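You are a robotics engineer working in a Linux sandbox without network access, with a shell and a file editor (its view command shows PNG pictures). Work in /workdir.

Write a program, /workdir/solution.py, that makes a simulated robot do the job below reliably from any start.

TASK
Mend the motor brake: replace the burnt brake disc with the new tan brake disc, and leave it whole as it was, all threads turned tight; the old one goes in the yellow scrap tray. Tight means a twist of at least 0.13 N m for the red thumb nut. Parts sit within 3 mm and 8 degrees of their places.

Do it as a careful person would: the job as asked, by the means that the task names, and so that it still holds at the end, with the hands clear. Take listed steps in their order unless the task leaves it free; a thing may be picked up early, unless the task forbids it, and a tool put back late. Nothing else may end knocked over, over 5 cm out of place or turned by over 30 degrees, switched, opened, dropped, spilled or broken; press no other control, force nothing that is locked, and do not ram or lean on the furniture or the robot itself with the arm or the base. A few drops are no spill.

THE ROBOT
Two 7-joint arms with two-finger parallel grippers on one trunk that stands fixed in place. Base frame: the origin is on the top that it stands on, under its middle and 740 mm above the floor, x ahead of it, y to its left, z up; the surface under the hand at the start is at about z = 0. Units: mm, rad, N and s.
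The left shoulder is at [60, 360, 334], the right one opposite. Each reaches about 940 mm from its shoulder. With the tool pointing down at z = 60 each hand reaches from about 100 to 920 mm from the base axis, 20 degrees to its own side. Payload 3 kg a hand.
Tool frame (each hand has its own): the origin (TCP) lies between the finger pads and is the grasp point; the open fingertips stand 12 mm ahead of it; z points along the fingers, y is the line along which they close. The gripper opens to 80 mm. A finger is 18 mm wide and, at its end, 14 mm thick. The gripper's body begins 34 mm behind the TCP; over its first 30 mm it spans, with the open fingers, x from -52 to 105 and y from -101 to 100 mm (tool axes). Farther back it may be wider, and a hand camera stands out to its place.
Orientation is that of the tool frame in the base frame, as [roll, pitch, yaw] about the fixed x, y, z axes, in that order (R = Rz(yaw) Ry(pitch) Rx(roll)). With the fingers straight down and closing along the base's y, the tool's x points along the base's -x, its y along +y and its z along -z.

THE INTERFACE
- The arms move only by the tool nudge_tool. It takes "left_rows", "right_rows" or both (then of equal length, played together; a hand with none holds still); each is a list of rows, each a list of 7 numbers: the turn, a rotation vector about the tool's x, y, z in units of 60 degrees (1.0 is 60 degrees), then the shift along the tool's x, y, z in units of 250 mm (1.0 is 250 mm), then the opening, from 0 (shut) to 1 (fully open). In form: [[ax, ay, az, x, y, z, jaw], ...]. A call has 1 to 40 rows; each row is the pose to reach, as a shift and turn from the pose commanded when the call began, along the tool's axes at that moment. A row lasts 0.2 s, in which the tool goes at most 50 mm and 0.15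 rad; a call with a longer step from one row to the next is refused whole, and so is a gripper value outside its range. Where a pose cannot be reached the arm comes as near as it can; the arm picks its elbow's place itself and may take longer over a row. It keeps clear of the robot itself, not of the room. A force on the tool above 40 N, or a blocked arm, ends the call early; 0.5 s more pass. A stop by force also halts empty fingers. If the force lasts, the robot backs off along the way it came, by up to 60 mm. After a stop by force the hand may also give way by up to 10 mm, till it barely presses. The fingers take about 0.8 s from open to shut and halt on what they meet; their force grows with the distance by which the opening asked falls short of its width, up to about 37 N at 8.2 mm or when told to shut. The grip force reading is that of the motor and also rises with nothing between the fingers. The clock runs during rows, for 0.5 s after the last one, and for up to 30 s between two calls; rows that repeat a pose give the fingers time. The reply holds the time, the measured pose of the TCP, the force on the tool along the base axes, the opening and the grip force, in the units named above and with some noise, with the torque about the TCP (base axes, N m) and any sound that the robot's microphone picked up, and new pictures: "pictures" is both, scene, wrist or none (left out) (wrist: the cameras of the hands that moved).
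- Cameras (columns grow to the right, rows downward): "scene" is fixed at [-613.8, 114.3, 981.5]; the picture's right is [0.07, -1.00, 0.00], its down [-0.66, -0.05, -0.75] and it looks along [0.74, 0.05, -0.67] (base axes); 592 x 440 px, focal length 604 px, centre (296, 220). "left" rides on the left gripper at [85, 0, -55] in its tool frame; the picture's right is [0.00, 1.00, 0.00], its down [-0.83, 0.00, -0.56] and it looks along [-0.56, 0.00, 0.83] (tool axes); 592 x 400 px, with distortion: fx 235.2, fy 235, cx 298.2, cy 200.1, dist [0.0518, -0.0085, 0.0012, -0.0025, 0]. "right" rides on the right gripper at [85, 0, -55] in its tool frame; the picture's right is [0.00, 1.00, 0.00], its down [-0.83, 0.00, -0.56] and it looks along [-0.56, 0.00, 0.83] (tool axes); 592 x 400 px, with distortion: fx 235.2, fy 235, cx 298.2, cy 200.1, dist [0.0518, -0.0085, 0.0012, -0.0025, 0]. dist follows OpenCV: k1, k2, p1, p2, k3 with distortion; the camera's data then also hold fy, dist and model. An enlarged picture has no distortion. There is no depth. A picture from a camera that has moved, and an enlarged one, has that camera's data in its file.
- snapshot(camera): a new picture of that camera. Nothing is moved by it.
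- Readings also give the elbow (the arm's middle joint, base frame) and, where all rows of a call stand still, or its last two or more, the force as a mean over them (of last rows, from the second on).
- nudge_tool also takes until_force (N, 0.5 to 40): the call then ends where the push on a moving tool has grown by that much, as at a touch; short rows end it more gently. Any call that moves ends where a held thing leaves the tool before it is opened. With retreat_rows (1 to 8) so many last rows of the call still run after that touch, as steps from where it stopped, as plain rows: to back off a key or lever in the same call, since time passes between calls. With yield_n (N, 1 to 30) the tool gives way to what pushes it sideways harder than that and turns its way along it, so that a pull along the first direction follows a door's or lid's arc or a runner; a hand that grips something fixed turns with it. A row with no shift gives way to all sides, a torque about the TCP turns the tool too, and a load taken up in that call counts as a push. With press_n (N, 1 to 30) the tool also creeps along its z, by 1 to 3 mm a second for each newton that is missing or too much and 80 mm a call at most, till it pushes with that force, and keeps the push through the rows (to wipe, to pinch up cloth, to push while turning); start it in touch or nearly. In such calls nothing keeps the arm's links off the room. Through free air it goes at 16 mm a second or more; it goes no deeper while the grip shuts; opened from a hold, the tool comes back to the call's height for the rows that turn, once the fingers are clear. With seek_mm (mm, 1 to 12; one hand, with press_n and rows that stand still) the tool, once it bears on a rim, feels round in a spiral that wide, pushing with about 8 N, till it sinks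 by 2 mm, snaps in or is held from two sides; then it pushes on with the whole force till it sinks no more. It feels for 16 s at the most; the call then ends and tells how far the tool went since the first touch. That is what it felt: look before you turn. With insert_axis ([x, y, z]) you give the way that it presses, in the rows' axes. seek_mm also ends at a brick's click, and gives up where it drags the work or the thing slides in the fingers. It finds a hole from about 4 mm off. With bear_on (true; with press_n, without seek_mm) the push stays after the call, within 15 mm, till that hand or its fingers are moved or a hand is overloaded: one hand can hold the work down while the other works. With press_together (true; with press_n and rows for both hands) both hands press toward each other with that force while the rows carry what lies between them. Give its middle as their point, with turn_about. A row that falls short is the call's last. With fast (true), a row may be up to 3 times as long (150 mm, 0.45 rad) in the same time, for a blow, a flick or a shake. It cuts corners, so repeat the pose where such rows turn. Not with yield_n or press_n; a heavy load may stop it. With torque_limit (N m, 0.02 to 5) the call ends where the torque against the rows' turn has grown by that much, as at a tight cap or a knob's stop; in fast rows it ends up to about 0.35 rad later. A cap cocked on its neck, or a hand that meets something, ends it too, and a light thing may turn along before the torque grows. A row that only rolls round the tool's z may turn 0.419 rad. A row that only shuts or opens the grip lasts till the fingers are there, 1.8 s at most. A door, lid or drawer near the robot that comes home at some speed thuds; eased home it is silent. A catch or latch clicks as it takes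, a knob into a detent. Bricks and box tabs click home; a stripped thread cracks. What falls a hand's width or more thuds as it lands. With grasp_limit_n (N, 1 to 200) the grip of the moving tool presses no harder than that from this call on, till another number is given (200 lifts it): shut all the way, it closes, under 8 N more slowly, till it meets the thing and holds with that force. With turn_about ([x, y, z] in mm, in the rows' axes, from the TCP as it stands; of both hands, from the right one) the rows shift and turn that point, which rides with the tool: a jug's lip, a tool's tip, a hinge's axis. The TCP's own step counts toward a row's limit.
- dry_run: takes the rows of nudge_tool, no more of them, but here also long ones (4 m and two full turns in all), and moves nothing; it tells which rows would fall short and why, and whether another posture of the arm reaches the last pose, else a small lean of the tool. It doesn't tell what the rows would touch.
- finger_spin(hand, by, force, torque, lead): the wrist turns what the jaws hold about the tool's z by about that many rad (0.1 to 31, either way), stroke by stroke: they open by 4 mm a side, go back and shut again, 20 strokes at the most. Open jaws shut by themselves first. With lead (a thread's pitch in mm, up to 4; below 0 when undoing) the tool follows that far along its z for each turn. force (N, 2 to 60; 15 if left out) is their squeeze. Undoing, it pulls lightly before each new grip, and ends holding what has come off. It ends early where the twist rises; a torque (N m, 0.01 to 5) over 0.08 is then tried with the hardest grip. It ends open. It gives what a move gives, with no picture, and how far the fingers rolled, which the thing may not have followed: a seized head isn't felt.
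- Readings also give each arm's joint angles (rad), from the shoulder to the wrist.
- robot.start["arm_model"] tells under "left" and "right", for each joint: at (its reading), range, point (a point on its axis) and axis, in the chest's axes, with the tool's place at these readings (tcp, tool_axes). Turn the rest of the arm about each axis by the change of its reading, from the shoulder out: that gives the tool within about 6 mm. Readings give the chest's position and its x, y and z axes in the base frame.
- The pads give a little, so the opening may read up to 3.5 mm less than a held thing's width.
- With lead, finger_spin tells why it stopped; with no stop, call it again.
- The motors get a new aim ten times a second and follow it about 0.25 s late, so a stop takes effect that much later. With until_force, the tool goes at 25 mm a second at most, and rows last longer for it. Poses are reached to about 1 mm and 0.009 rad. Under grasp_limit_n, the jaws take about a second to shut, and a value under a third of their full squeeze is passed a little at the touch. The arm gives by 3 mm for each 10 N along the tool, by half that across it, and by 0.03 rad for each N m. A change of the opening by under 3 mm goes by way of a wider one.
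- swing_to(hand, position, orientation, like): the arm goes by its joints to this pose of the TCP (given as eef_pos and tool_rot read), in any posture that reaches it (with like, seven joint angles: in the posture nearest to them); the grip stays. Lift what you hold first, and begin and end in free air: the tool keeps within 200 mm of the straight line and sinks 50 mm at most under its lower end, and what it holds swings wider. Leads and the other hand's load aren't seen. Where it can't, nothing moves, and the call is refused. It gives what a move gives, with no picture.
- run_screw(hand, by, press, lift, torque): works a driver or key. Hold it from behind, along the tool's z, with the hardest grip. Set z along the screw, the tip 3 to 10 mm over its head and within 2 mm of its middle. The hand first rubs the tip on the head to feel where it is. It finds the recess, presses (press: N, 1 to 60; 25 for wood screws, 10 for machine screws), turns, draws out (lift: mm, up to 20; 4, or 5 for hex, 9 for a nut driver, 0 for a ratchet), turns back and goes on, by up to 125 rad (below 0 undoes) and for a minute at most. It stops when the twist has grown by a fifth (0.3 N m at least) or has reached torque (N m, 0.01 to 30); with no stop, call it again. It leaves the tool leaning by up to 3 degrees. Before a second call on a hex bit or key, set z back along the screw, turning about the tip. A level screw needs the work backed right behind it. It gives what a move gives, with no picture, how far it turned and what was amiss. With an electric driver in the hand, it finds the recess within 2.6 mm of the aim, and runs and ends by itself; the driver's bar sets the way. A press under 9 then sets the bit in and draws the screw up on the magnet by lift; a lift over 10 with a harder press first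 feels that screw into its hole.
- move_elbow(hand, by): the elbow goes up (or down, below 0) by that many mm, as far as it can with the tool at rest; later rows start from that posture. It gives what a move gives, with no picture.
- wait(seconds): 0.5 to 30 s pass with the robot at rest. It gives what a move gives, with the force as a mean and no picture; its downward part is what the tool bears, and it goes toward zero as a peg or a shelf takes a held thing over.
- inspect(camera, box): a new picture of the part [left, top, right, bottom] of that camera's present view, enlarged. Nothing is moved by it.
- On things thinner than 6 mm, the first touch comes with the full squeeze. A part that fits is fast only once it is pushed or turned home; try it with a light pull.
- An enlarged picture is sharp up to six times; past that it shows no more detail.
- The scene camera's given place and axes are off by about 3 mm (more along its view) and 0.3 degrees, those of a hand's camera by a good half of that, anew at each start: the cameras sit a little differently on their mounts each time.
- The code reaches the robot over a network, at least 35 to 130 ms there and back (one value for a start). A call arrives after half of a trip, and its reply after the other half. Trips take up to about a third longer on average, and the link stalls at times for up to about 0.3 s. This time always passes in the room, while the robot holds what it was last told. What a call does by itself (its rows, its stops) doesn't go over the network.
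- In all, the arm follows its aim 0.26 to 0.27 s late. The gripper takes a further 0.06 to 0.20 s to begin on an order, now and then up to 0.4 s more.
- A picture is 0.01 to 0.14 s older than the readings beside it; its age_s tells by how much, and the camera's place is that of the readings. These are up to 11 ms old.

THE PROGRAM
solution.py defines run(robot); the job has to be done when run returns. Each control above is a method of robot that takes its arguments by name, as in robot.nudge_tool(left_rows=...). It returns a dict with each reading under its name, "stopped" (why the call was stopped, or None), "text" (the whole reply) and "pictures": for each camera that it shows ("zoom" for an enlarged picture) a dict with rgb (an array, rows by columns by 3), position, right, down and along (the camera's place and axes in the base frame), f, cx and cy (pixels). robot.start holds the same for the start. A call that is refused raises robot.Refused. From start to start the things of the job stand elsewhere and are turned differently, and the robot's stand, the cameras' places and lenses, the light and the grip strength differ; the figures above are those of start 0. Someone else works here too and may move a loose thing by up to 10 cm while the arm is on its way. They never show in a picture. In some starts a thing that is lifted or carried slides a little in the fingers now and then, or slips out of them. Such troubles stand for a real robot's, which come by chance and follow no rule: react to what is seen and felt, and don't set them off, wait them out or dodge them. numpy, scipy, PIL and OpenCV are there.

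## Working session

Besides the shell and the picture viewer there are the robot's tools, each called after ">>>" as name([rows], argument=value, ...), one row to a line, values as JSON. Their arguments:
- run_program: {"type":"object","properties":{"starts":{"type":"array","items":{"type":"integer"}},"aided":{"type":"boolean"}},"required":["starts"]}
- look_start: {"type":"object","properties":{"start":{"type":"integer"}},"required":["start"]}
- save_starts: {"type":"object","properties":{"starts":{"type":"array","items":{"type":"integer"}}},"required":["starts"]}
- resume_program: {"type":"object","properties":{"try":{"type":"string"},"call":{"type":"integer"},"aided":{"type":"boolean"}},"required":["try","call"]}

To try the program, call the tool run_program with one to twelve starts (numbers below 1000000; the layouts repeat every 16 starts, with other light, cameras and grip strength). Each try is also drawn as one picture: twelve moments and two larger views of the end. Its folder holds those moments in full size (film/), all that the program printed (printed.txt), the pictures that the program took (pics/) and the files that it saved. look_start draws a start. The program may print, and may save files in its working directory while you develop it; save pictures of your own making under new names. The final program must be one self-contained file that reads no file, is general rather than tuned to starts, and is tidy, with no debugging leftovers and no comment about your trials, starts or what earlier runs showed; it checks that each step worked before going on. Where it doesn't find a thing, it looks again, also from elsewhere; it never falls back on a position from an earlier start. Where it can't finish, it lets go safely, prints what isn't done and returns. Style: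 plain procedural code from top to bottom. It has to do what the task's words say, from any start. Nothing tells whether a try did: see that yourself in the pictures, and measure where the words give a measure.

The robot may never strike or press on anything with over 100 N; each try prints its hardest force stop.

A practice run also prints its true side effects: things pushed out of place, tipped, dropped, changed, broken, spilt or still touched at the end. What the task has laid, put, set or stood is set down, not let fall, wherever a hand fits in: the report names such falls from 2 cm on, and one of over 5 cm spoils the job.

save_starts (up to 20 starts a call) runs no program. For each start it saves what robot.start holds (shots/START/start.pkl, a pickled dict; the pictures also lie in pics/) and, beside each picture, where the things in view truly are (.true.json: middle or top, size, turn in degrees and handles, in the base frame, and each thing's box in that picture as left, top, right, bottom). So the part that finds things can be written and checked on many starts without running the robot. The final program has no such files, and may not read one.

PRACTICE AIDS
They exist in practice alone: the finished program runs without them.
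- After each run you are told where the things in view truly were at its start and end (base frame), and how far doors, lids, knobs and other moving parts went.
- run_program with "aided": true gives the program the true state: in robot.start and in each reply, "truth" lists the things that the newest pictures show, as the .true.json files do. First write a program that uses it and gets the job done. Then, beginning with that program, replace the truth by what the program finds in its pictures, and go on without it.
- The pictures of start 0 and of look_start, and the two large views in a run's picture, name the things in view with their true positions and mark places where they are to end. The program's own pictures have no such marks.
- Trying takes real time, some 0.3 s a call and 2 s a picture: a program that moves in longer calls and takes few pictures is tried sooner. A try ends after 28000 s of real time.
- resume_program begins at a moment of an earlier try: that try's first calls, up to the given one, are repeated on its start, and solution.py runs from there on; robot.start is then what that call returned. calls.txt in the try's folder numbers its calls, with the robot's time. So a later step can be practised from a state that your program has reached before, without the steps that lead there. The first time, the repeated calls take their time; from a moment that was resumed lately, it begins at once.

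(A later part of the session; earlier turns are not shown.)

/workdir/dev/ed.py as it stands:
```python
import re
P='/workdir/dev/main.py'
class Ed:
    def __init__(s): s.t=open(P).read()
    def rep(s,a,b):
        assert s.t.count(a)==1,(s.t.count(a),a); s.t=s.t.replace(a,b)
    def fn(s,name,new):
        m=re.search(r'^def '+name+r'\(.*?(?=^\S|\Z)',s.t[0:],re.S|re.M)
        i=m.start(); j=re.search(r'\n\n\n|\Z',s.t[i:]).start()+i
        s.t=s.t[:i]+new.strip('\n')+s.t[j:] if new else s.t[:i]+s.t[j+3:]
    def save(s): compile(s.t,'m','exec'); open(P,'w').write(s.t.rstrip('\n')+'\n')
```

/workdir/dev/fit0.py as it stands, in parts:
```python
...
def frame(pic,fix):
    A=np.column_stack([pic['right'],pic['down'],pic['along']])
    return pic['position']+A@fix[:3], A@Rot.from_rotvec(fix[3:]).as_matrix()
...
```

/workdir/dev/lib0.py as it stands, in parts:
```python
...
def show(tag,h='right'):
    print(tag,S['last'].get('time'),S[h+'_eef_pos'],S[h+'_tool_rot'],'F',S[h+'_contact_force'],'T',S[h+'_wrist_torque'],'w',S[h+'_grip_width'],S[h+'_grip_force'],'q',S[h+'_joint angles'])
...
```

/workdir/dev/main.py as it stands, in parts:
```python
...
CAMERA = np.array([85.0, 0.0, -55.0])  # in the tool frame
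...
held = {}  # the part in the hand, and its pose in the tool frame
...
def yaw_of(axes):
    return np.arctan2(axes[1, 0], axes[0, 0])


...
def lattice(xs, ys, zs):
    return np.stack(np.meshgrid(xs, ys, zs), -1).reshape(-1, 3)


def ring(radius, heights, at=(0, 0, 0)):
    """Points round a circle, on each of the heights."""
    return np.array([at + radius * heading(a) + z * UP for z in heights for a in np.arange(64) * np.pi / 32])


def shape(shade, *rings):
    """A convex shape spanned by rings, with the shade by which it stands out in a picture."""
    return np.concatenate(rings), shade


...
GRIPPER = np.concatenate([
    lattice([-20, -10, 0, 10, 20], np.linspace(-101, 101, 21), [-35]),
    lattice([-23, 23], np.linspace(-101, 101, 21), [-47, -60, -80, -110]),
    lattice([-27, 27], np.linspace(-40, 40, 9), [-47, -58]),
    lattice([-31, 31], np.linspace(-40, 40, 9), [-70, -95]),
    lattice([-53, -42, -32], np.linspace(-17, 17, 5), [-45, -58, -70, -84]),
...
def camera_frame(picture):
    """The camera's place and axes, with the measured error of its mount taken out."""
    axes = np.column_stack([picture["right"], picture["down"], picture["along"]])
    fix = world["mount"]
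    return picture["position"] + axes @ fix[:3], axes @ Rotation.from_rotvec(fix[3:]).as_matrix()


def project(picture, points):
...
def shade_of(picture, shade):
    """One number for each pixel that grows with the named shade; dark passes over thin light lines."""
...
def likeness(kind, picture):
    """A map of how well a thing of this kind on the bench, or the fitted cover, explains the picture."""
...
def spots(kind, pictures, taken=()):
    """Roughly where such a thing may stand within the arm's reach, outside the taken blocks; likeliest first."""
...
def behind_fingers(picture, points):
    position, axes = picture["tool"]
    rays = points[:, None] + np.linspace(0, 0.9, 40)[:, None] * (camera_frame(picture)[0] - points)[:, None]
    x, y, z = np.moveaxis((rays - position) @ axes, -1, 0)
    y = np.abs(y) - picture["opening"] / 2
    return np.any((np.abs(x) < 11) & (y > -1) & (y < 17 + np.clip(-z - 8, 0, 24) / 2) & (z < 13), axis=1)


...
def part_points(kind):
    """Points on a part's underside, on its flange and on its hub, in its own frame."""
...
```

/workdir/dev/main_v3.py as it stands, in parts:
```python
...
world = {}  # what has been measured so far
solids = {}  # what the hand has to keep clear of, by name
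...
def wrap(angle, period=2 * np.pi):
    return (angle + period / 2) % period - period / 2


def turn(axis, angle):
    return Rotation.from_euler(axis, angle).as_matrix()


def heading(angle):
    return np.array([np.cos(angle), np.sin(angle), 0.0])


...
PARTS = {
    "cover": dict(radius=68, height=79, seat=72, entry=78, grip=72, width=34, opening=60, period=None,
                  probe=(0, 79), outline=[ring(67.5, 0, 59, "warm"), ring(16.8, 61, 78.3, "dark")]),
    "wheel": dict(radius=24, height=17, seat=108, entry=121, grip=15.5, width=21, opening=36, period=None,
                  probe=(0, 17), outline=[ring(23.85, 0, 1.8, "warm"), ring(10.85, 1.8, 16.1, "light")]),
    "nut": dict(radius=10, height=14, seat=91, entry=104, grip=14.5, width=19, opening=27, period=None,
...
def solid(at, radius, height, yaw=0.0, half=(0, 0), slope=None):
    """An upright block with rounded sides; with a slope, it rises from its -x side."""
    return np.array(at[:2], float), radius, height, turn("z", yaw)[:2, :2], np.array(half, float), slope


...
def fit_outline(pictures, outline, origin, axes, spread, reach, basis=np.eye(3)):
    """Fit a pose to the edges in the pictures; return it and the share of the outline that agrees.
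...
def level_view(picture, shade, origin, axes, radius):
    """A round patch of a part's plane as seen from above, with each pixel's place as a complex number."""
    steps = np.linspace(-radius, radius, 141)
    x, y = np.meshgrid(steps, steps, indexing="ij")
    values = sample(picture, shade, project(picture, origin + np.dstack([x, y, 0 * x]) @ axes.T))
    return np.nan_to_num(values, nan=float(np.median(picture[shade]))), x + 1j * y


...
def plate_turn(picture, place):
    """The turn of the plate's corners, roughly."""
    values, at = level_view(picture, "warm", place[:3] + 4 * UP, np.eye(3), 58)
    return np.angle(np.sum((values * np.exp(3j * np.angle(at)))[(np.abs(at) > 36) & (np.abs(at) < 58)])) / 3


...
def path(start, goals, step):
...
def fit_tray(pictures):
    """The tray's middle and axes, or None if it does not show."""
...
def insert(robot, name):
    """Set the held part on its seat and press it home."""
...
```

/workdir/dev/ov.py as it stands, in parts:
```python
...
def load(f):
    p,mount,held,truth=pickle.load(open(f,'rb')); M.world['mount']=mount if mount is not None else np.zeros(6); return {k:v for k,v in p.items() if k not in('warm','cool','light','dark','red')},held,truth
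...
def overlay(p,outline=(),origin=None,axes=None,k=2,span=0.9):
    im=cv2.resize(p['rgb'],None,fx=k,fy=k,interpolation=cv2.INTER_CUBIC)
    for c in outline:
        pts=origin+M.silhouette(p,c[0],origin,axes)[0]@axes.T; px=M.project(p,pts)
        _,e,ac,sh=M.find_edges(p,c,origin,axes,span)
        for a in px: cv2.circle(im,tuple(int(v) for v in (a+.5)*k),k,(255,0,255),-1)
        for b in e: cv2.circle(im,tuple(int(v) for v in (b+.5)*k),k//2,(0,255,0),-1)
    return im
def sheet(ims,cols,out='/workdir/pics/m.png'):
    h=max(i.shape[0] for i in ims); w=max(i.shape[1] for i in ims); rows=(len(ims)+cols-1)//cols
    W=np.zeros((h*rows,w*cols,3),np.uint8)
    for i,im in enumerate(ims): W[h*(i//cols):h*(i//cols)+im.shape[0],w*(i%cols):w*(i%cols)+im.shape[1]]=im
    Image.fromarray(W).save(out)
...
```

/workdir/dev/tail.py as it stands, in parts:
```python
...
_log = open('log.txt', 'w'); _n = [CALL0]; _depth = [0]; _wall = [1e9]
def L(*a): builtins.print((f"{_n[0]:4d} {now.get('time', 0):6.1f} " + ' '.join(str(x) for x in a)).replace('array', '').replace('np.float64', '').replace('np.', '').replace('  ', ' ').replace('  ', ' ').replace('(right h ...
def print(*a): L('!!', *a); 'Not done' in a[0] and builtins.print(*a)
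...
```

```bash
cd /workdir; cat > /tmp/t2.py <<'E'
import sys,glob,re,importlib.util; sys.path.insert(0,'/workdir/dev')
from ov import *
spec=importlib.util.spec_from_file_location('O','/workdir/dev/main_v3.py'); O=importlib.util.module_from_spec(spec); spec.loader.exec_module(O)
for d in sorted(glob.glob('/workdir/runs/029_start*')):
    log=open(d+'/log.txt').read().split('\n')
    def calls(step):
        i=[k for k,l in enumerate(log) if f'===== {step} ' in l]
        if not i: return []
        a=int(log[i[0]].split()[0]); nx=[l for l in log[i[0]+1:] if '=====' in l]; b=int(nx[0].split()[0]) if nx else 9999
        return [f for f in sorted(glob.glob(d+'/pic_*.pkl')) if a<int(f[-8:-4])<=b]
    out=d[-7:]
    fs=calls(12)
    if fs:
        p,h,t=load(fs[0]); O.world['mount']=M.world['mount']; at=p['tool'][0]*[1,1,0]; yaw=M.plate_turn(p,np.array([*at,0]))
        a=M.fit_outline([dict(p)],M.PARTS['plate']['outline'],at,M.turn('z',yaw),[8,8,0,0,0,.2],8); b=O.fit_outline([dict(p)],O.PARTS['plate']['outline'],at,M.turn('z',yaw),[8,8,0,0,0,.2],8)
        out+=f" plate {a[0]-b[0]} {np.degrees(M.yaw_of(a[1])-M.yaw_of(b[1])):.2f} {a[2]:.2f} {b[2]:.2f}"
    fs=calls(3)
    if len(fs)==5:
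        ps=[load(f)[0] for f in fs]; n,st=pickle.load(open(d+'/state_4.pkl','rb')); n,s3=pickle.load(open(d+'/state_3.pkl','rb'))
        centre=s3[3]['cover'][:3]*[1,1,0]
        values,at=M.level_view(ps[0],'red',centre+102*M.UP,np.eye(3),62); yaw=np.angle(np.sum((values>0.12)*np.exp(3j*np.angle(at))))/3
        outline=[(pts+at,sh) for kind,at in [("wheel",108*M.UP)]+[("nut",91*M.UP+49*M.heading(k*M.THIRD)) for k in range(3)] for pts,sh in M.PARTS[kind]['outline']]
        c,ax,share=M.fit_outline(ps,outline,centre,M.turn('z',yaw),[5,5,0,0,0,0.1,1.7,1.7,1.7,.003,.003,.003],4)
        out+=f" brake {(c[:2]-st[3]['plate'][:2])} {np.degrees(M.yaw_of(ax)-st[3]['plate'][3]):.2f} share {share:.2f} mount {(M.world['mount']-st[0]['mount'])*[1,1,1,1e3,1e3,1e3]}"
    print(out)
    ps=[load(f)[0] for f in calls(1)][:4]; t=sum([load(f)[2] for f in calls(1)],[])
    n,st=pickle.load(open(d+'/state_2.pkl','rb')); M.world.update(st[0]); M.solids.clear(); M.solids['leaflet']=[st[1]['leaflet']]
    f=M.fit_tray(ps); tt=[x for x in t if 'yellow' in x['name']][0]; td=[x for x in t if 'tan' in x['name']][0]
    print('     tray',f[0][:2]-tt['centre'][:2],round(M.wrap(np.degrees(M.yaw_of(f[1]))-tt['yaw'],180),1),'disc',[s[:2]-td['centre'][:2] for s in M.spots('disc',ps,[st[0]['tray'],st[1]['brake']])],'brake',len(M.spots('brake',ps)),{k:len(M.spots(k,ps,[st[1]['brake'],M.solid(td['centre'],28,10)])) for k in('nut','wheel','burnt','plate','cover')})
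E
time python3 /tmp/t2.py; python3 - <<'E'
import sys; sys.path.insert(0,'/workdir/dev')
from ov import *
ims=[]
for f in ('0206','0214'):
    p,h,t=load(f'runs/029_start23/pic_{f}.pkl')
    o,a,s=M.fit_outline([p],M.PARTS['nut']['outline'],np.array([109.,88,14]),M.turn('y',np.pi),[4,4,0,0,0,0],4); print(o,s)
    ims.append(overlay(p,M.PARTS['nut']['outline'],o,a,k=1))
sheet(ims,2)
E
```

```text
start15 plate [ 0.03 -0.03  0.  ] 0.01 1.00 1.00 brake [ 0.04 -0.01] 0.05 share 0.82 mount [-0.01 -0.06  0.03 -0.11  0.02 -0.51]
[109.49  86.64  14.  ] 0.90625
[108.87  86.68  14.  ] 1.0Traceback (most recent call last):
  File "/tmp/t2.py", line 28, in <module>
    f=M.fit_tray(ps); tt=[x for x in t if 'yellow' in x['name']][0]; td=[x for x in t if 'tan' in x['name']][0]
                         ~~~~~~~~~~~~~~~~~~~~~~~~~~~~~~~~~~~~~~~^^^
IndexError: list index out of range

real	0m1.828s
user	0m2.530s
sys	0m0.087s
```

View /workdir/pics/m.png

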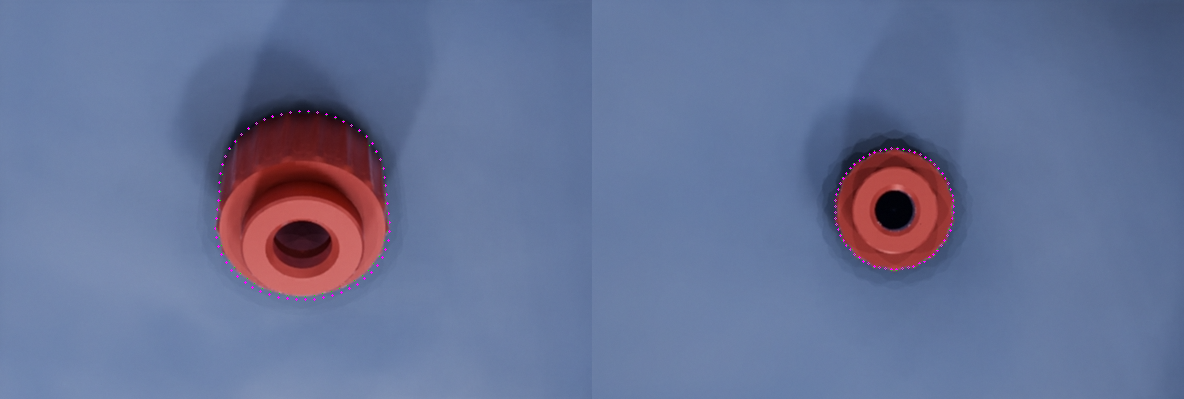

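```bash
cd /workdir; sed -i "s/for f in calls(1)\],\[\])/for f in calls(1)+calls(2)+calls(3)],[])+[x for x in pickle.load(open(d+'\/pic_0000.pkl','rb'))[3]]/" /tmp/t2.py; python3 /tmp/t2.py 2>&1 | tail -30; python3 - <<'E'
import sys; sys.path.insert(0,'/workdir/dev')
from ov import *
p,h,t=load('runs/029_start23/pic_0206.pkl'); q=load('runs/029_start23/pic_0214.pkl')[0]
print(M.world['mount'])
# collar top ring: 3D fit from both views
for r in (6.4,6.6,6.8,7):
    o,a,s=M.fit_outline([p,q],[M.shape('light',M.ring(r,(0,)))],np.array([109.,86.7,14]),np.eye(3),[4,4,4,0,0,0],2); print(r,o,s)
for lo,hi in ((0,10),(0,9),(0,8),(0,11)):
    o,a,s=M.fit_outline([p,q],[M.shape('red',M.ring(9.75,(lo,hi)))],np.array([109.,86.7,0]),np.eye(3),[4,4,4,0,0,0],2); print(lo,hi,o,s)
ims=[]
for z in (p,q):
    v=M.shade_of(z,'light'); v=((v-v.min())/(v.max()-v.min())*255).astype(np.uint8); ims.append(np.dstack([v]*3))
    v=M.shade_of(z,'red'); v=((v-v.min())/(v.max()-v.min())*255).astype(np.uint8); ims.append(np.dstack([v]*3))
sheet(ims,2)
E
```

```text
start15 plate [ 0.03 -0.03  0.  ] 0.01 1.00 1.00 brake [ 0.04 -0.01] 0.05 share 0.82 mount [-0.01 -0.06  0.03 -0.11  0.02 -0.51]
     tray [0.42 1.14] 0.4 disc [array([ 0.5, -0.5])] brake 3 {'nut': 0, 'wheel': 3, 'burnt': 0, 'plate': 3, 'cover': 3}
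start16 plate [-0.03  0.02  0.  ] 0.03 1.00 1.00 brake [ 0.01 -0.01] 0.03 share 0.85 mount [-0.01  0.03 -0.02  0.34  0.07 -0.39]
     tray [2.89 0.46] 0.3 disc [array([ 0.5, -1.5])] brake 3 {'nut': 0, 'wheel': 3, 'burnt': 0, 'plate': 3, 'cover': 3}
start17
     tray [ 5.61 -2.12] 0.7 disc [array([ 1.5, -1.5])] brake 3 {'nut': 0, 'wheel': 3, 'burnt': 3, 'plate': 3, 'cover': 3}
start21 plate [0.07 0.07 0.  ] -0.05 1.00 0.99 brake [0.02 0.01] -0.00 share 0.87 mount [ 0.01 -0.02  0.07 -0.01 -0.07 -0.08]
     tray [ 0.4  -1.24] 0.0 disc [array([ 0.8, -1.4])] brake 3 {'nut': 0, 'wheel': 3, 'burnt': 0, 'plate': 3, 'cover': 3}
start22
     tray [-0.74  0.02] 2.8 disc [array([1., 1.])] brake 3 {'nut': 0, 'wheel': 3, 'burnt': 0, 'plate': 3, 'cover': 3}
start23 plate [-0.01  0.04  0.  ] 0.02 0.77 0.76 brake [0.03 0.01] 0.02 share 0.83 mount [ 0.03 -0.03 -0.04 -0.14 -0.15 -0.43]
     tray [ 1.53 -1.13] -0.2 disc [array([-1.5, -0.5])] brake 3 {'nut': 0, 'wheel': 3, 'burnt': 3, 'plate': 3, 'cover': 3}
start27 plate [-0.02 -0.    0.  ] -0.03 1.00 1.00 brake [ 0.01 -0.02] 0.03 share 0.81 mount [-0.06 -0.01  0.02  0.05  0.47 -0.18]
     tray [-0.51  1.02] 0.3 disc [array([-1.  , -0.75])] brake 3 {'nut': 0, 'wheel': 3, 'burnt': 3, 'plate': 3, 'cover': 3}
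start29 plate [-0.01 -0.    0.  ] -0.02 0.95 0.94 brake [ 0.01 -0.  ] -0.00 share 0.84 mount [ 0.    0.04  0.09  0.41 -0.1   0.14]
     tray [-0.26  1.58] 0.3 disc [array([-0.5,  2.5])] brake 3 {'nut': 0, 'wheel': 3, 'burnt': 3, 'plate': 3, 'cover': 3}
_start3 brake [ 0.03 -0.  ] 0.00 share 0.84 mount [-0.01  0.01  0.11  0.38 -0.05  0.18]
     tray [-0.71  2.22] 0.4 disc [array([0., 3.])] brake 3 {'nut': 2, 'wheel': 3, 'burnt': 0, 'plate': 3, 'cover': 3}
start30 plate [0.04 0.02 0.  ] -0.03 0.98 1.00 brake [0.01 0.01] 0.02 share 0.86 mount [-0.02  0.01  0.06  0.24  0.08 -0.04]
     tray [0.31 0.45] -0.2 disc [array([-2.25,  2.  ])] brake 3 {'nut': 1, 'wheel': 3, 'burnt': 1, 'plate': 3, 'cover': 3}
_start4 plate [-0.11  0.12  0.  ] 0.01 0.73 0.68 brake [0.02 0.  ] 0.02 share 0.85 mount [ 0.01  0.03  0.11  0.35 -0.08 -0.42]
     tray [ 7.01 -3.72] -0.5 disc [array([ 2.5, -4. ])] brake 3 {'nut': 0, 'wheel': 3, 'burnt': 3, 'plate': 3, 'cover': 3}
_start9 plate [-0.3   0.15  0.  ] 0.15 0.80 0.70 brake [ 0. -0.] -0.01 share 0.85 mount [ 0.08  0.02  0.    0.28 -0.56  0.14]
     tray [-0.39  1.47] 0.5 disc [array([-0.8, -0.6])] brake 3 {'nut': 0, 'wheel': 3, 'burnt': 0, 'plate': 3, 'cover': 3}
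[ 0.28  0.24  3.33  0.   -0.    0.  ]
6.4 [109.28  86.67  14.94] 0.5546875
6.6 [109.01  86.75  14.25] 0.703125
6.8 [108.73  86.71  13.51] 0.984375
7 [108.69  86.7   13.5 ] 0.953125
0 10 [108.83  86.73   0.25] 0.9921875
0 9 [108.89  86.73   1.06] 0.984375
0 8 [108.87  86.72   2.12] 0.8671875
0 11 [108.84  86.73  -0.79] 0.8515625
```

View /workdir/pics/m.png

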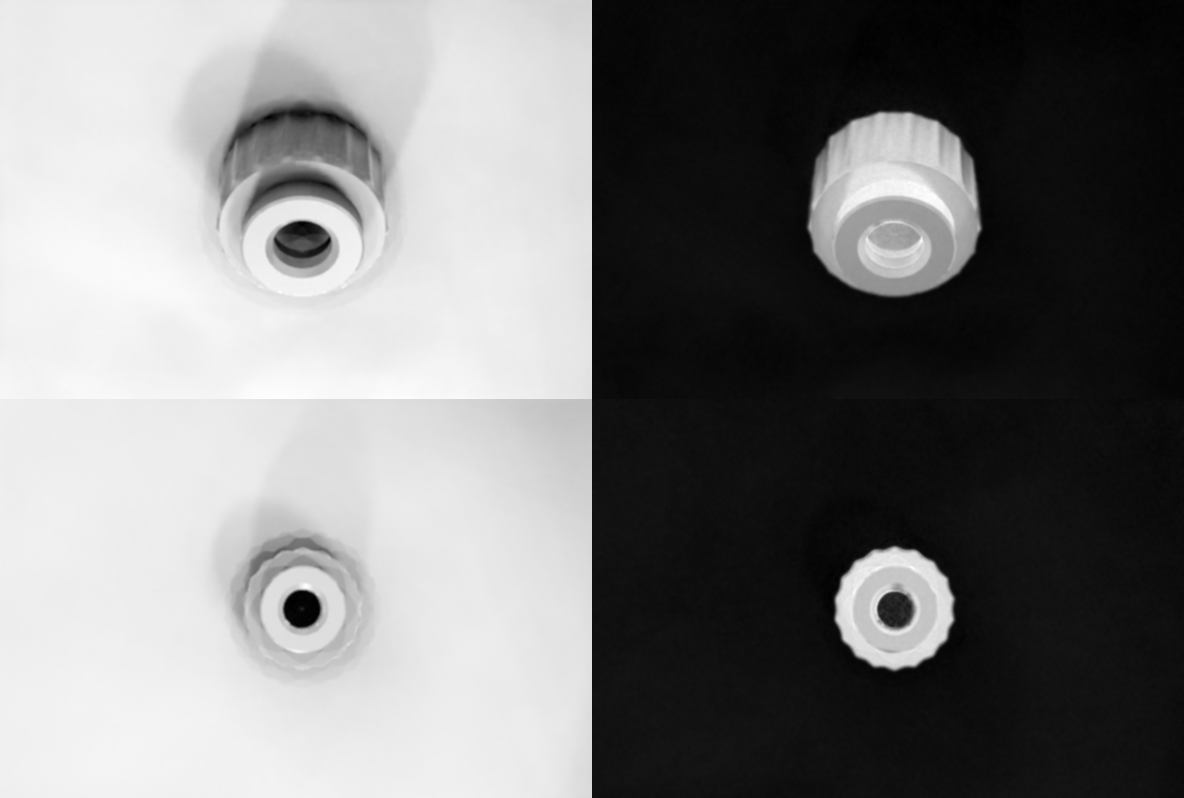

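```bash
cd /workdir; cat > /tmp/t3.py <<'E'
import sys,glob,re,importlib.util; sys.path.insert(0,'/workdir/dev')
from ov import *
NAMES={'brake cover':'cover','thumb':'nut','tan brake':'disc','wheel':'wheel'}
res={};mounts={}
for d in sorted(glob.glob('/workdir/runs/02[679]_start*')):
    for f in sorted(glob.glob(d+'/pic_*.pkl')):
        p,h,t=load(f)
        if 'dist' in p or h or not M.world['mount'].any(): continue
        mounts[d.split('start')[1]]=M.world['mount']
        xs=[x for x in t if 'centre' in x and np.linalg.norm(np.array(x['centre'][:2])-p['tool'][0][:2])<12 and any(k in x['name'] for k in NAMES) and (x['centre'][2]<45) and x['tilt']==0]
        if not xs: continue
        x=xs[0]; kind=[v for k,v in NAMES.items() if k in x['name']][0]
        at=np.array([*x['centre'][:2],0.])
        a=M.fit_outline([dict(p)],M.PARTS[kind]['outline'],at,np.eye(3),[8,8,3*(kind=='cover'),0,0,0],8)
        u=(at-p['position'])[:2]; tan=np.linalg.norm(u)/(p['position'][2]-7); u/=np.linalg.norm(u); e=(a[0]-at)[:2]
        res.setdefault(kind,[]).append([e@u,e@[-u[1],u[0]],tan,a[2],a[0][2]])
for k,v in res.items():
    v=np.array(v); print(k,len(v),'mean',v.mean(0),'std',v.std(0))
m=np.array(list(mounts.values())); print(len(m),m.mean(0)[:3],m.std(0)[:3],1e3*m.mean(0)[3:],1e3*m.std(0)[3:])
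E
python3 /tmp/t3.py; grep -h "feel_height" runs/029*/log.txt | awk '{print $4,$5,$6,$7}' | sed 's/[0-9]'"'"',/,/' | sort | uniq -c | awk '{printf "%s ",$0}' | tr -s ' ' | cut -c1-1500
```

```text
disc 46 mean [-0.83  0.08  0.66  0.91  0.  ] std [0.84 0.6  0.11 0.16 0.  ]
nut 71 mean [0.23 0.09 0.68 0.98 0.  ] std [0.72 0.66 0.08 0.02 0.  ]
wheel 15 mean [-0.32  0.18  0.69  0.95  0.  ] std [0.59 0.82 0.01 0.02 0.  ]
cover 16 mean [-0.31 -0.02  0.47  0.94 -2.69] std [0.77 0.66 0.01 0.05 0.25]
22 [ 0.59 -0.56  1.41] [1.2  0.97 2.55] [ 1.5   0.71 -0.19] [1.82 2.41 2.34]
 1 ('cover', (0.4)) 4 ('cover', (0.5)) 3 ('cover', (0.6)) 3 ('disc', (0.2)) 4 ('disc', (0.3)) 1 ('disc', (0.4)) 1 ('disc', (0.5)) 1 ('nut , (0.0)) 5 ('nut , (0.1)) 8 ('nut , (0.2)) 9 ('nut , (0.3)) 2 ('nut , (0.4)) 1 ('nut , (0.5)) 1 ('plate', (0.2)) 2 ('plate', (0.3)) 2 ('plate', (0.4)) 4 ('plate', (0.5)) 5 ('wheel', (0.5)) 1 ('wheel', (0.6)) 1 ('wheel', (0.7)) 1 ('wheel', (0.8)) 
```

```bash
cd /workdir; cat > /tmp/t4.py <<'E'
import sys,glob,re,os; sys.path.insert(0,'/workdir/dev')
from ov import *
NAMES={'brake cover':'cover','thumb':'nut','tan brake':'disc','wheel':'wheel'}
data={}
for d in sorted(glob.glob('/workdir/runs/02[679]_start*')):
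    if not os.path.exists(d+'/state_4.pkl'): continue
    log=open(d+'/log.txt').read().split('\n')
    i=[k for k,l in enumerate(log) if f'===== 3 ' in l][0]; a=int(log[i].split()[0]); b=int([l for l in log[i+1:] if '=====' in l][0].split()[0])
    fs=sorted(glob.glob(d+'/pic_*.pkl')); cal=[load(f)[0] for f in fs if a<int(f[-8:-4])<=b]
    if len(cal)!=5: continue
    st=pickle.load(open(d+'/state_4.pkl','rb'))[1]; obs=[]
    for f in fs:
        if int(f[-8:-4])<=b: continue
        p,h,t=load(f)
        if 'dist' in p or h: continue
        xs=[x for x in t if 'centre' in x and np.linalg.norm(np.array(x['centre'][:2])-p['tool'][0][:2])<12 and any(k in x['name'] for k in NAMES) and (x['centre'][2]<45) and x['tilt']==0]
        if xs: obs.append((p,[v for k,v in NAMES.items() if k in xs[0]['name']][0],np.array([*xs[0]['centre'][:2],0.])))
    tb=[x for x in load([f for f in fs if a<int(f[-8:-4])<=b][0])[2] if 'wheel' in x['name']][0]['centre']
    data[d.split('start')[1]]=(cal,st[3]['plate'],obs[:6],tb)
print(len(data))
for nz,wz,hz in ((0,0,0),(1,0,0),(1,1,1),(1.7,1,1),(1.7,0,1),(1,0,1)):
    M.PARTS['nut']['outline']=[M.shape('red',M.ring(9.75,(2.3+nz,12.3+nz)),M.ring(6.8,(0.3,)))]
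    M.PARTS['wheel']['outline']=[M.shape('dark',M.ring(23.85,(0+wz/2,1.8+wz/2))),M.shape('light',M.ring(10.85,(1.8+wz/2,16.1+hz*.8)))]
    res={};ms=[];sh=[];be=[]
    for k,(cal,seat,obs,tb) in data.items():
        outline=[(pts+at,s) for kind,at in [("wheel",108*M.UP)]+[("nut",91*M.UP+49*M.heading(k*M.THIRD)) for k in range(3)] for pts,s in M.PARTS[kind]['outline']]
        c,ax,share=M.fit_outline(cal,outline,seat[:3]*[1,1,0],M.turn('z',seat[3]),[5,5,0,0,0,0.1,1.7,1.7,1.7,.003,.003,.003],3); ms.append(M.world['mount']); sh.append(share); be.append(c[:2]-tb[:2])
        for p,kind,at in obs:
            a=M.fit_outline([p],M.PARTS[kind]['outline'],at,np.eye(3),[8,8,3*(kind=='cover'),0,0,0],4)
            u=(at-p['position'])[:2]; u/=np.linalg.norm(u); e=(a[0]-at)[:2]
            res.setdefault(kind,[]).append([e@u,e@[-u[1],u[0]],a[0][2]])
    ms=np.array(ms); print((nz,wz,hz),'share',np.mean(sh).round(3),'mount',ms.mean(0)[:3],ms.std(0)[:3],1e3*ms.mean(0)[3:],'brake err',np.mean(be,0),np.std(be,0)); print('    ',{k:(np.mean(v,0)[[0,2]],np.std(v,0)[0].round(2)) for k,v in res.items()})
E
time python3 /tmp/t4.py 2>&1 | sed 's/array//g; s/np.float64//g'
```

```text
22
(0, 0, 0) share 0.836 mount [ 0.6  -0.56  1.45] [1.21 0.95 2.55] [ 1.64  0.64 -0.34] brake err [-0.02 -0.01] [0.7  0.78]
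     {'disc': (([-0.83,  0.  ]), (0.84)), 'nut': (([0.27, 0.  ]), (0.72)), 'wheel': (([-0.18,  0.  ]), (0.61)), 'cover': (([-0.6 , -2.68]), (0.53))}
(1, 0, 0) share 0.844 mount [ 0.55 -0.54  0.72] [1.21 0.94 2.55] [-0.37  0.93 -0.42] brake err [-0.01  0.02] [0.69 0.77]
     {'disc': (([-0.42,  0.  ]), (0.86)), 'nut': (([-0.02,  0.  ]), (0.71)), 'wheel': (([0.3, 0. ]), (0.64)), 'cover': (([-0.68, -1.9 ]), (0.52))}
(1, 1, 1) share 0.848 mount [ 0.59 -0.2   0.63] [1.21 0.95 2.55] [ 0.9   0.63 -0.25] brake err [-0.02  0.01] [0.7  0.78]
     {'disc': (([-0.23,  0.  ]), (0.86)), 'nut': (([0.18, 0.  ]), (0.7)), 'wheel': (([-0.01,  0.  ]), (0.61)), 'cover': (([-0.64, -1.74]), (0.53))}
(1.7, 1, 1) share 0.838 mount [ 0.55 -0.19  0.14] [1.22 0.94 2.54] [-0.5   0.91 -0.42] brake err [-0.01  0.02] [0.69 0.77]
     {'disc': (([-0.,  0.]), (0.87)), 'nut': (([-0.03,  0.  ]), (0.7)), 'wheel': (([0.3, 0. ]), (0.65)), 'cover': (([-0.69, -1.22]), (0.52))}
(1.7, 0, 1) share 0.804 mount [ 0.58 -0.24  0.1 ] [1.23 0.95 2.53] [-0.67  0.73 -0.35] brake err [0.01 0.01] [0.69 0.76]
     {'disc': (([-0.03,  0.  ]), (0.87)), 'nut': (([-0.06,  0.  ]), (0.7)), 'wheel': (([0.45, 0.  ]), (0.64)), 'cover': (([-0.74, -1.2 ]), (0.51))}
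(1, 0, 1) share 0.839 mount [ 0.6  -0.35  0.65] [1.22 0.94 2.55] [ 0.39  0.57 -0.16] brake err [-0.01  0.01] [0.69 0.77]
     {'disc': (([-0.32,  0.  ]), (0.87)), 'nut': (([0.09, 0.  ]), (0.71)), 'wheel': (([0.18, 0.  ]), (0.66)), 'cover': (([-0.67, -1.79]), (0.53))}
real	1m48.283s
user	3m11.242s
sys	0m1.523s
```

```bash
cd /workdir; python3 - <<'E'
import sys; sys.path.insert(0,'dev')
from ed import Ed
e=Ed()
e.rep('''outline=[shape("dark", ring(23.85, (0, 1.8))), shape("light", ring(10.85, (1.8, 16.1)))]''','''outline=[shape("dark", ring(23.85, (0.5, 2.3))), shape("light", ring(10.85, (2.3, 16.9)))]''')
e.rep('''outline=[shape("red", ring(9.75, (2.3, 12.3)), ring(7, (0,)))]),''','''outline=[shape("red", ring(9.75, (3.6, 13.6)), ring(6.8, (0.3,)))],
                underside=[shape("light", ring(6.8, (0.3,)))]),''')
e.rep('''        outline, middle = part["outline"][:2 if axes[2, 2] > 0.5 else 1], part["height"] / 2 * axes[:, 2]
''','''        face = part["outline"][1:] if axes[2, 2] > 0 else part.get("underside", [])
        outline, middle = part["outline"][:1] + face * bool(abs(axes[2, 2]) > 0.7), part["height"] / 2 * axes[:, 2]
''')
e.rep('''    for _, *guess in sorted(guesses, key=lambda guess: -guess[0])[:12]:
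        origin, axes, share = fit_outline(pictures, *guess, [4, 4, 4, 0.2, 0.2, 0.2 * (kind == "plate")], 4)
        sunk = max(-1 - origin[2] - (part_points(kind) @ axes[2]).min(), 0)
        fits.append((share - 0.1 * sunk + 0.03 * axes[2, 2], origin, axes))
    merit, origin, axes = max(fits, key=lambda fit: fit[0])
    return (origin, axes) if merit > 0.5 else None''','''    for _, outline, *pose in sorted(guesses, key=lambda guess: -guess[0])[:12]:
        origin, axes, share = fit_outline(pictures, outline, *pose, [4, 4, 4, 0.2, 0.2, 0.2 * (kind == "plate")], 4)
        sunk = max(-2 - origin[2] - (part_points(kind) @ axes[2]).min(), 0)
        fits.append((share + 0.1 * len(outline) - 0.1 * sunk + 0.03 * axes[2, 2], origin, axes))
    merit, origin, axes = max(fits, key=lambda fit: fit[0])
    return (origin, axes) if merit > 0.6 else None''')
e.save()
E
cat > /tmp/t5.py <<'E'
import sys,glob,re,os; sys.path.insert(0,'/workdir/dev')
from ov import *
ims=[]
for d in sorted(glob.glob('/workdir/runs/029_start*'))[:12]:
    fs=sorted(glob.glob(d+'/pic_*.pkl'))[1:5]; ps=[load(f)[0] for f in fs]; t=sum([load(f)[2] for f in fs],[])
    n,st=pickle.load(open(d+'/state_2.pkl','rb')); M.world.update(st[0]); M.solids.clear(); M.solids['leaflet']=[st[1]['leaflet']]
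    td=st[2]['disc']; b=st[1]['brake'][0]; out=d[-7:]+f' brake {b.round()} '
    for k in('brake','nut','wheel','burnt','disc','plate'):
        taken=[M.solid(b,60+M.PARTS[k]['radius'],10),M.solid(td,28,10)]+[st[0]['tray']]*(k=='plate') if k!='brake' else []
        sc=cv2.GaussianBlur(np.max([M.likeness(k,p) for p in ps],axis=0),(0,0),1.0)
        out+=f' {k}:'+''.join(f"({s[0]:.0f},{s[1]:.0f} {sc[int(round((s[0]+200)/3)),int(round((s[1]+550)/3))]:.2f})" for s in M.spots(k,ps,taken))
    print(out)
sheet([p['rgb'] for p in ps],2)
E
python3 /tmp/t5.py
```

```text
start15 brake [223. 117.]  brake:(223,117 1.00)(114,290 0.91)(258,128 0.73) nut: wheel:(641,-110 0.62)(711,54 0.59)(464,312 0.60) burnt: disc: plate:
start16 brake [294. 183.]  brake:(294,183 1.00)(290,139 0.95)(69,299 0.88) nut: wheel:(128,385 0.62)(557,219 0.60)(424,392 0.60) burnt: disc: plate:
start17 brake [228. 114.]  brake:(228,114 1.00)(448,53 0.77)(509,149 0.71) nut: wheel:(646,-109 0.62)(463,315 0.62)(303,223 0.61) burnt:(107,-142 0.75)(62,-96 0.82)(86,-123 0.83) disc: plate:
start21 brake [226.  89.]  brake:(226,89 1.00)(103,293 0.96)(39,301 0.88) nut: wheel:(121,406 0.60)(308,232 0.60)(646,-102 0.60) burnt: disc: plate:
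start22 brake [294. 186.]  brake:(294,186 1.00)(102,295 0.95)(289,149 0.94) nut: wheel:(120,414 0.61)(479,335 0.61)(578,235 0.61) burnt: disc: plate:
start23 brake [293. 182.]  brake:(293,182 1.00)(285,139 0.99)(69,302 0.96) nut: wheel:(468,314 0.61)(114,398 0.61)(566,221 0.61) burnt:(129,-18 0.71)(187,-76 0.52)(192,63 0.46) disc: plate:
start27 brake [227. 113.]  brake:(227,113 1.00)(106,286 0.90)(402,38 0.65) nut: wheel:(305,216 0.62)(551,218 0.62)(122,385 0.62) burnt:(132,-72 0.83)(162,-96 0.74)(147,-84 0.83) disc: plate:
start29 brake [297. 188.]  brake:(297,188 1.00)(102,295 0.85)(513,36 0.79) nut: wheel:(120,436 0.62)(584,254 0.61)(480,346 0.60) burnt:(152,-34 0.85)(120,41 0.77)(142,-5 0.65) disc: plate:
_start3 brake [223. 119.]  brake:(223,119 1.00)(110,298 0.94)(568,-153 0.76) nut:(524,-66 0.64)(670,41 0.49) wheel:(-13,173 0.77)(430,-194 0.71)(557,-187 0.66) burnt: disc: plate:(676,42 0.83)(656,48 0.68)(553,-51 0.58)
start30 brake [226. 116.]  brake:(226,116 1.00)(101,298 0.95)(257,156 0.69) nut:(708,-82 0.46) wheel:(116,418 0.62)(468,328 0.61)(304,241 0.60) burnt:(55,-89 0.76) disc: plate:(762,68 0.52)(705,-67 0.44)
_start4 brake [294. 180.]  brake:(294,180 1.00)(78,298 0.99)(292,132 0.90) nut: wheel:(135,375 0.61)(459,298 0.61)(366,322 0.60) burnt:(43,186 0.90)(35,103 0.77)(36,140 0.69) disc: plate:
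_start9 brake [225. 115.]  brake:(225,115 1.00)(97,289 0.98)(238,92 0.88) nut: wheel:(545,226 0.62)(296,221 0.61)(446,313 0.61) burnt: disc: plate:
```

View /workdir/pics/m.png

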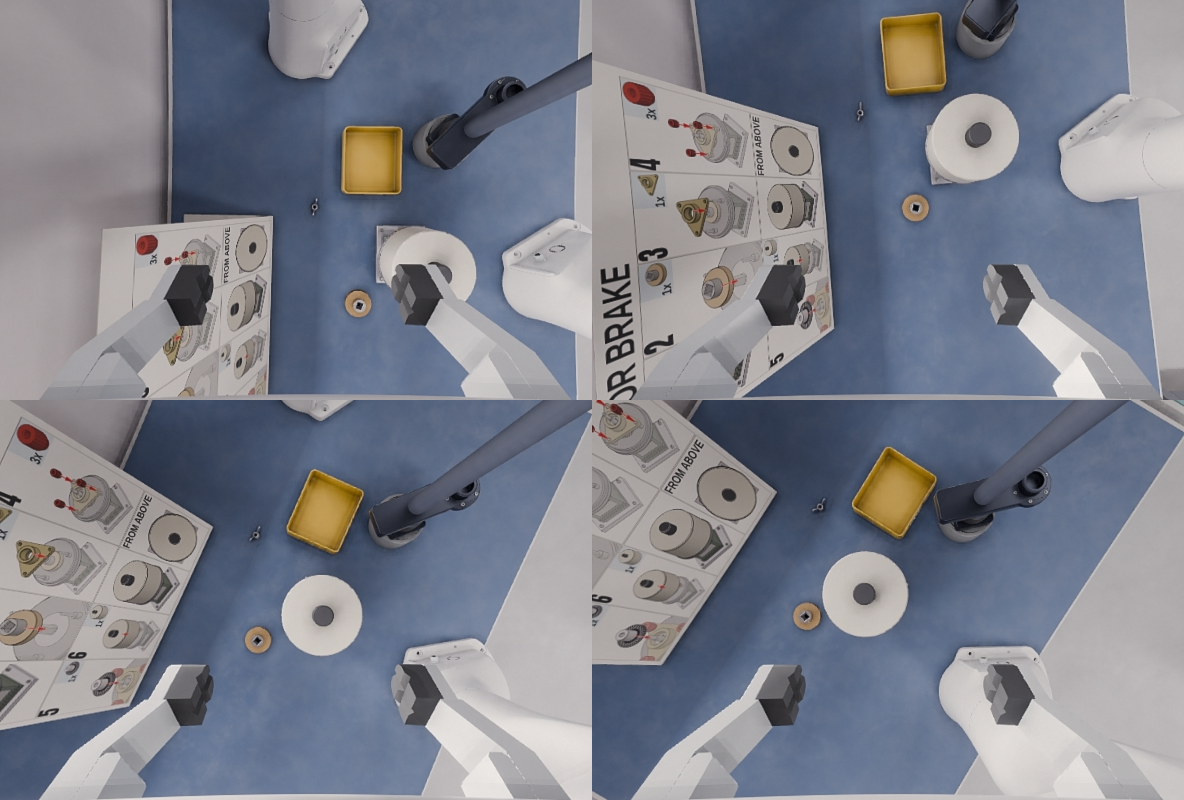

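```bash
cd /workdir; python3 - <<'E'
import sys; sys.path.insert(0,'dev')
from ed import Ed
e=Ed()
e.fn('behind_fingers','')
e.rep(''' & ~behind_fingers(picture, points)''','')
e.fn('shade_of','''
def shade_of(picture, shade):
    """One number for each pixel that grows with the named shade; none where the fingers show."""
    if shade not in picture:
        r, g, b = cv2.GaussianBlur(picture["rgb"].astype(np.float32), (0, 0), 0.8).transpose(2, 0, 1)
        warm, light = (r - b) / (r + b + 30), np.log(r + g + b + 60) / 3
        unstriped = cv2.morphologyEx(light, cv2.MORPH_OPEN, cv2.getStructuringElement(cv2.MORPH_ELLIPSE, (11, 11)))
        red = (r - g - 0.6 * np.maximum(g - b, 0)) / (r + g + 30)
        (eye, axes), mask = camera_frame(picture), np.ones_like(r)
        for finger in fingers(picture["opening"], 2):
            corners = project(picture, eye + (finger - CAMERA) @ CAMERA_AXES @ axes.T)
            cv2.fillConvexPoly(mask, cv2.convexHull(corners.astype(np.int32)), np.nan)
        picture.update(warm=warm * mask, cool=-warm * mask, light=light * mask, dark=-unstriped * mask, red=red * mask)
    return picture[shade]
''')
e.rep('''SIGHT = ''','''CAMERA_AXES = np.array([[0, -0.83, -0.56], [1, 0, 0], [0, -0.56, 0.83]])  # its right, down and along, as columns
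SIGHT = ''')
e.rep('''def kind_of(name):''','''def fingers(opening, margin=0):
    """The corners of each finger, in the tool frame."""
    across = [-9 - margin, 9 + margin]
    corners = np.concatenate([lattice(across, [-margin, 15 + margin], [12 + margin, -8]), lattice(across, [28 + margin], [-24]),
                              lattice(across, [12 - margin, 45 + margin], [-36])]) + [0, opening / 2, 0]
    return corners, corners * [1, -1, 1]


def kind_of(name):''')
e.rep('''    sides, points = np.array([[-1], [1]]), []
    body = np.concatenate([held.get("points", np.empty((0, 3))),
                           lattice([-9, 9], sides * (opening / 2 + np.array([0, 15])), [12, -8]),
                           lattice([-10, 10], sides * (opening / 2 + 28), [-24]), GRIPPER])
''','''    body, points = np.concatenate([held.get("points", np.empty((0, 3))), *fingers(opening), GRIPPER]), []
''')
e.rep('np.percentile(picture["warm"], 15)','np.nanpercentile(picture["warm"], 15)')
e.rep('np.median(picture[shade])','np.nanmedian(picture[shade])')
e.rep('''[dict(robot.start["pictures"][side]) for side''','''[dict(robot.start["pictures"][side], opening=80) for side''')
e.rep('''axis=-1) < 25
        found.append''','''axis=-1) < 35
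        found.append''')
e.save()
E
python3 /tmp/t5.py; python3 - <<'E'
import sys,glob; sys.path.insert(0,'/workdir/dev')
from ov import *
ims=[]
for f in ('029_start9/pic_0005','029_start9/pic_0230','029_start9/pic_0021','029_start9/pic_0260','029_start23/pic_0202','029_start3/pic_0008'):
    p=load(f'runs/{f}.pkl')[0]; im=p['rgb'].copy(); m=np.isnan(M.shade_of(p,'red')); im[m]=im[m]//2+np.array([0,100,0],np.uint8); ims.append(im)
sheet(ims,3)
E
```

```text
start15 brake [223. 117.]  brake:(223,117 1.00) nut: wheel:(60,282 0.56)(58,-284 0.55)(716,59 0.56) burnt: disc: plate:
start16 brake [294. 183.]  brake:(294,183 1.00)(427,-20 0.77) nut: wheel:(59,282 0.58)(58,-287 0.56)(109,-343 0.47) burnt: disc: plate:
start17 brake [228. 114.]  brake:(228,114 1.00)(448,53 0.77) nut: wheel:(56,283 0.57)(58,-287 0.55)(112,358 0.45) burnt:(103,-138 0.81)(65,-99 0.76)(84,-122 0.82) disc: plate:
start21 brake [226.  89.]  brake:(225,89 1.00) nut: wheel:(57,-285 0.56)(59,283 0.56)(174,174 0.49) burnt: disc: plate:
start22 brake [294. 186.]  brake:(294,187 1.00)(434,64 0.66) nut: wheel:(55,285 0.57)(55,-290 0.56)(111,361 0.48) burnt: disc: plate:
start23 brake [293. 182.]  brake:(293,182 1.00)(524,117 0.88) nut: wheel:(54,286 0.56)(54,-288 0.55)(106,-344 0.47) burnt:(128,-18 0.70)(187,-76 0.52)(192,63 0.46) disc: plate:
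start27 brake [227. 113.]  brake:(227,113 1.00)(402,38 0.65) nut: wheel:(57,283 0.56)(55,-287 0.56)(109,376 0.45) burnt:(136,-75 0.83)(167,-99 0.84)(99,-44 0.80) disc: plate:
start29 brake [297. 188.]  brake:(297,188 1.00)(508,40 0.89)(542,114 0.47) nut: wheel:(57,286 0.58)(57,-288 0.56)(344,295 0.47) burnt:(152,-34 0.85)(120,41 0.77)(138,4 0.60) disc: plate:
_start3 brake [223. 119.]  brake:(223,119 1.00) nut:(524,-66 0.64)(670,41 0.49) wheel:(430,-194 0.71)(557,-187 0.66)(70,197 0.59) burnt: disc: plate:(676,42 0.83)(553,-51 0.58)
start30 brake [226. 116.]  brake:(226,116 1.00)(369,-18 0.66) nut:(708,-82 0.46) wheel:(54,288 0.57)(56,-285 0.55)(110,366 0.45) burnt:(55,-89 0.76) disc: plate:(762,68 0.52)(705,-67 0.44)
_start4 brake [294. 180.]  brake:(295,180 1.00)(491,41 0.88) nut: wheel:(60,280 0.57)(59,-286 0.57)(112,336 0.47) burnt:(42,185 0.88)(35,107 0.73)(37,146 0.67) disc: plate:
_start9 brake [225. 115.]  brake:(225,115 1.00)(394,-77 0.84)(559,92 0.66) nut: wheel:(56,283 0.56)(56,-286 0.55)(107,336 0.46) burnt: disc: plate:Traceback (most recent call last):
  File "<stdin>", line 5, in <module>
  File "/workdir/dev/ov.py", line 7, in load
    p,mount,held,truth=pickle.load(open(f,'rb')); M.world['mount']=mount if mount is not None else np.zeros(6); return {k:v for k,v in p.items() if k not in('warm','cool','light','dark','red')},held,truth
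                                   ~~~~^^^^^^^^
FileNotFoundError: [Errno 2] No such file or directory: 'runs/029_start3/pic_0008.pkl'
```

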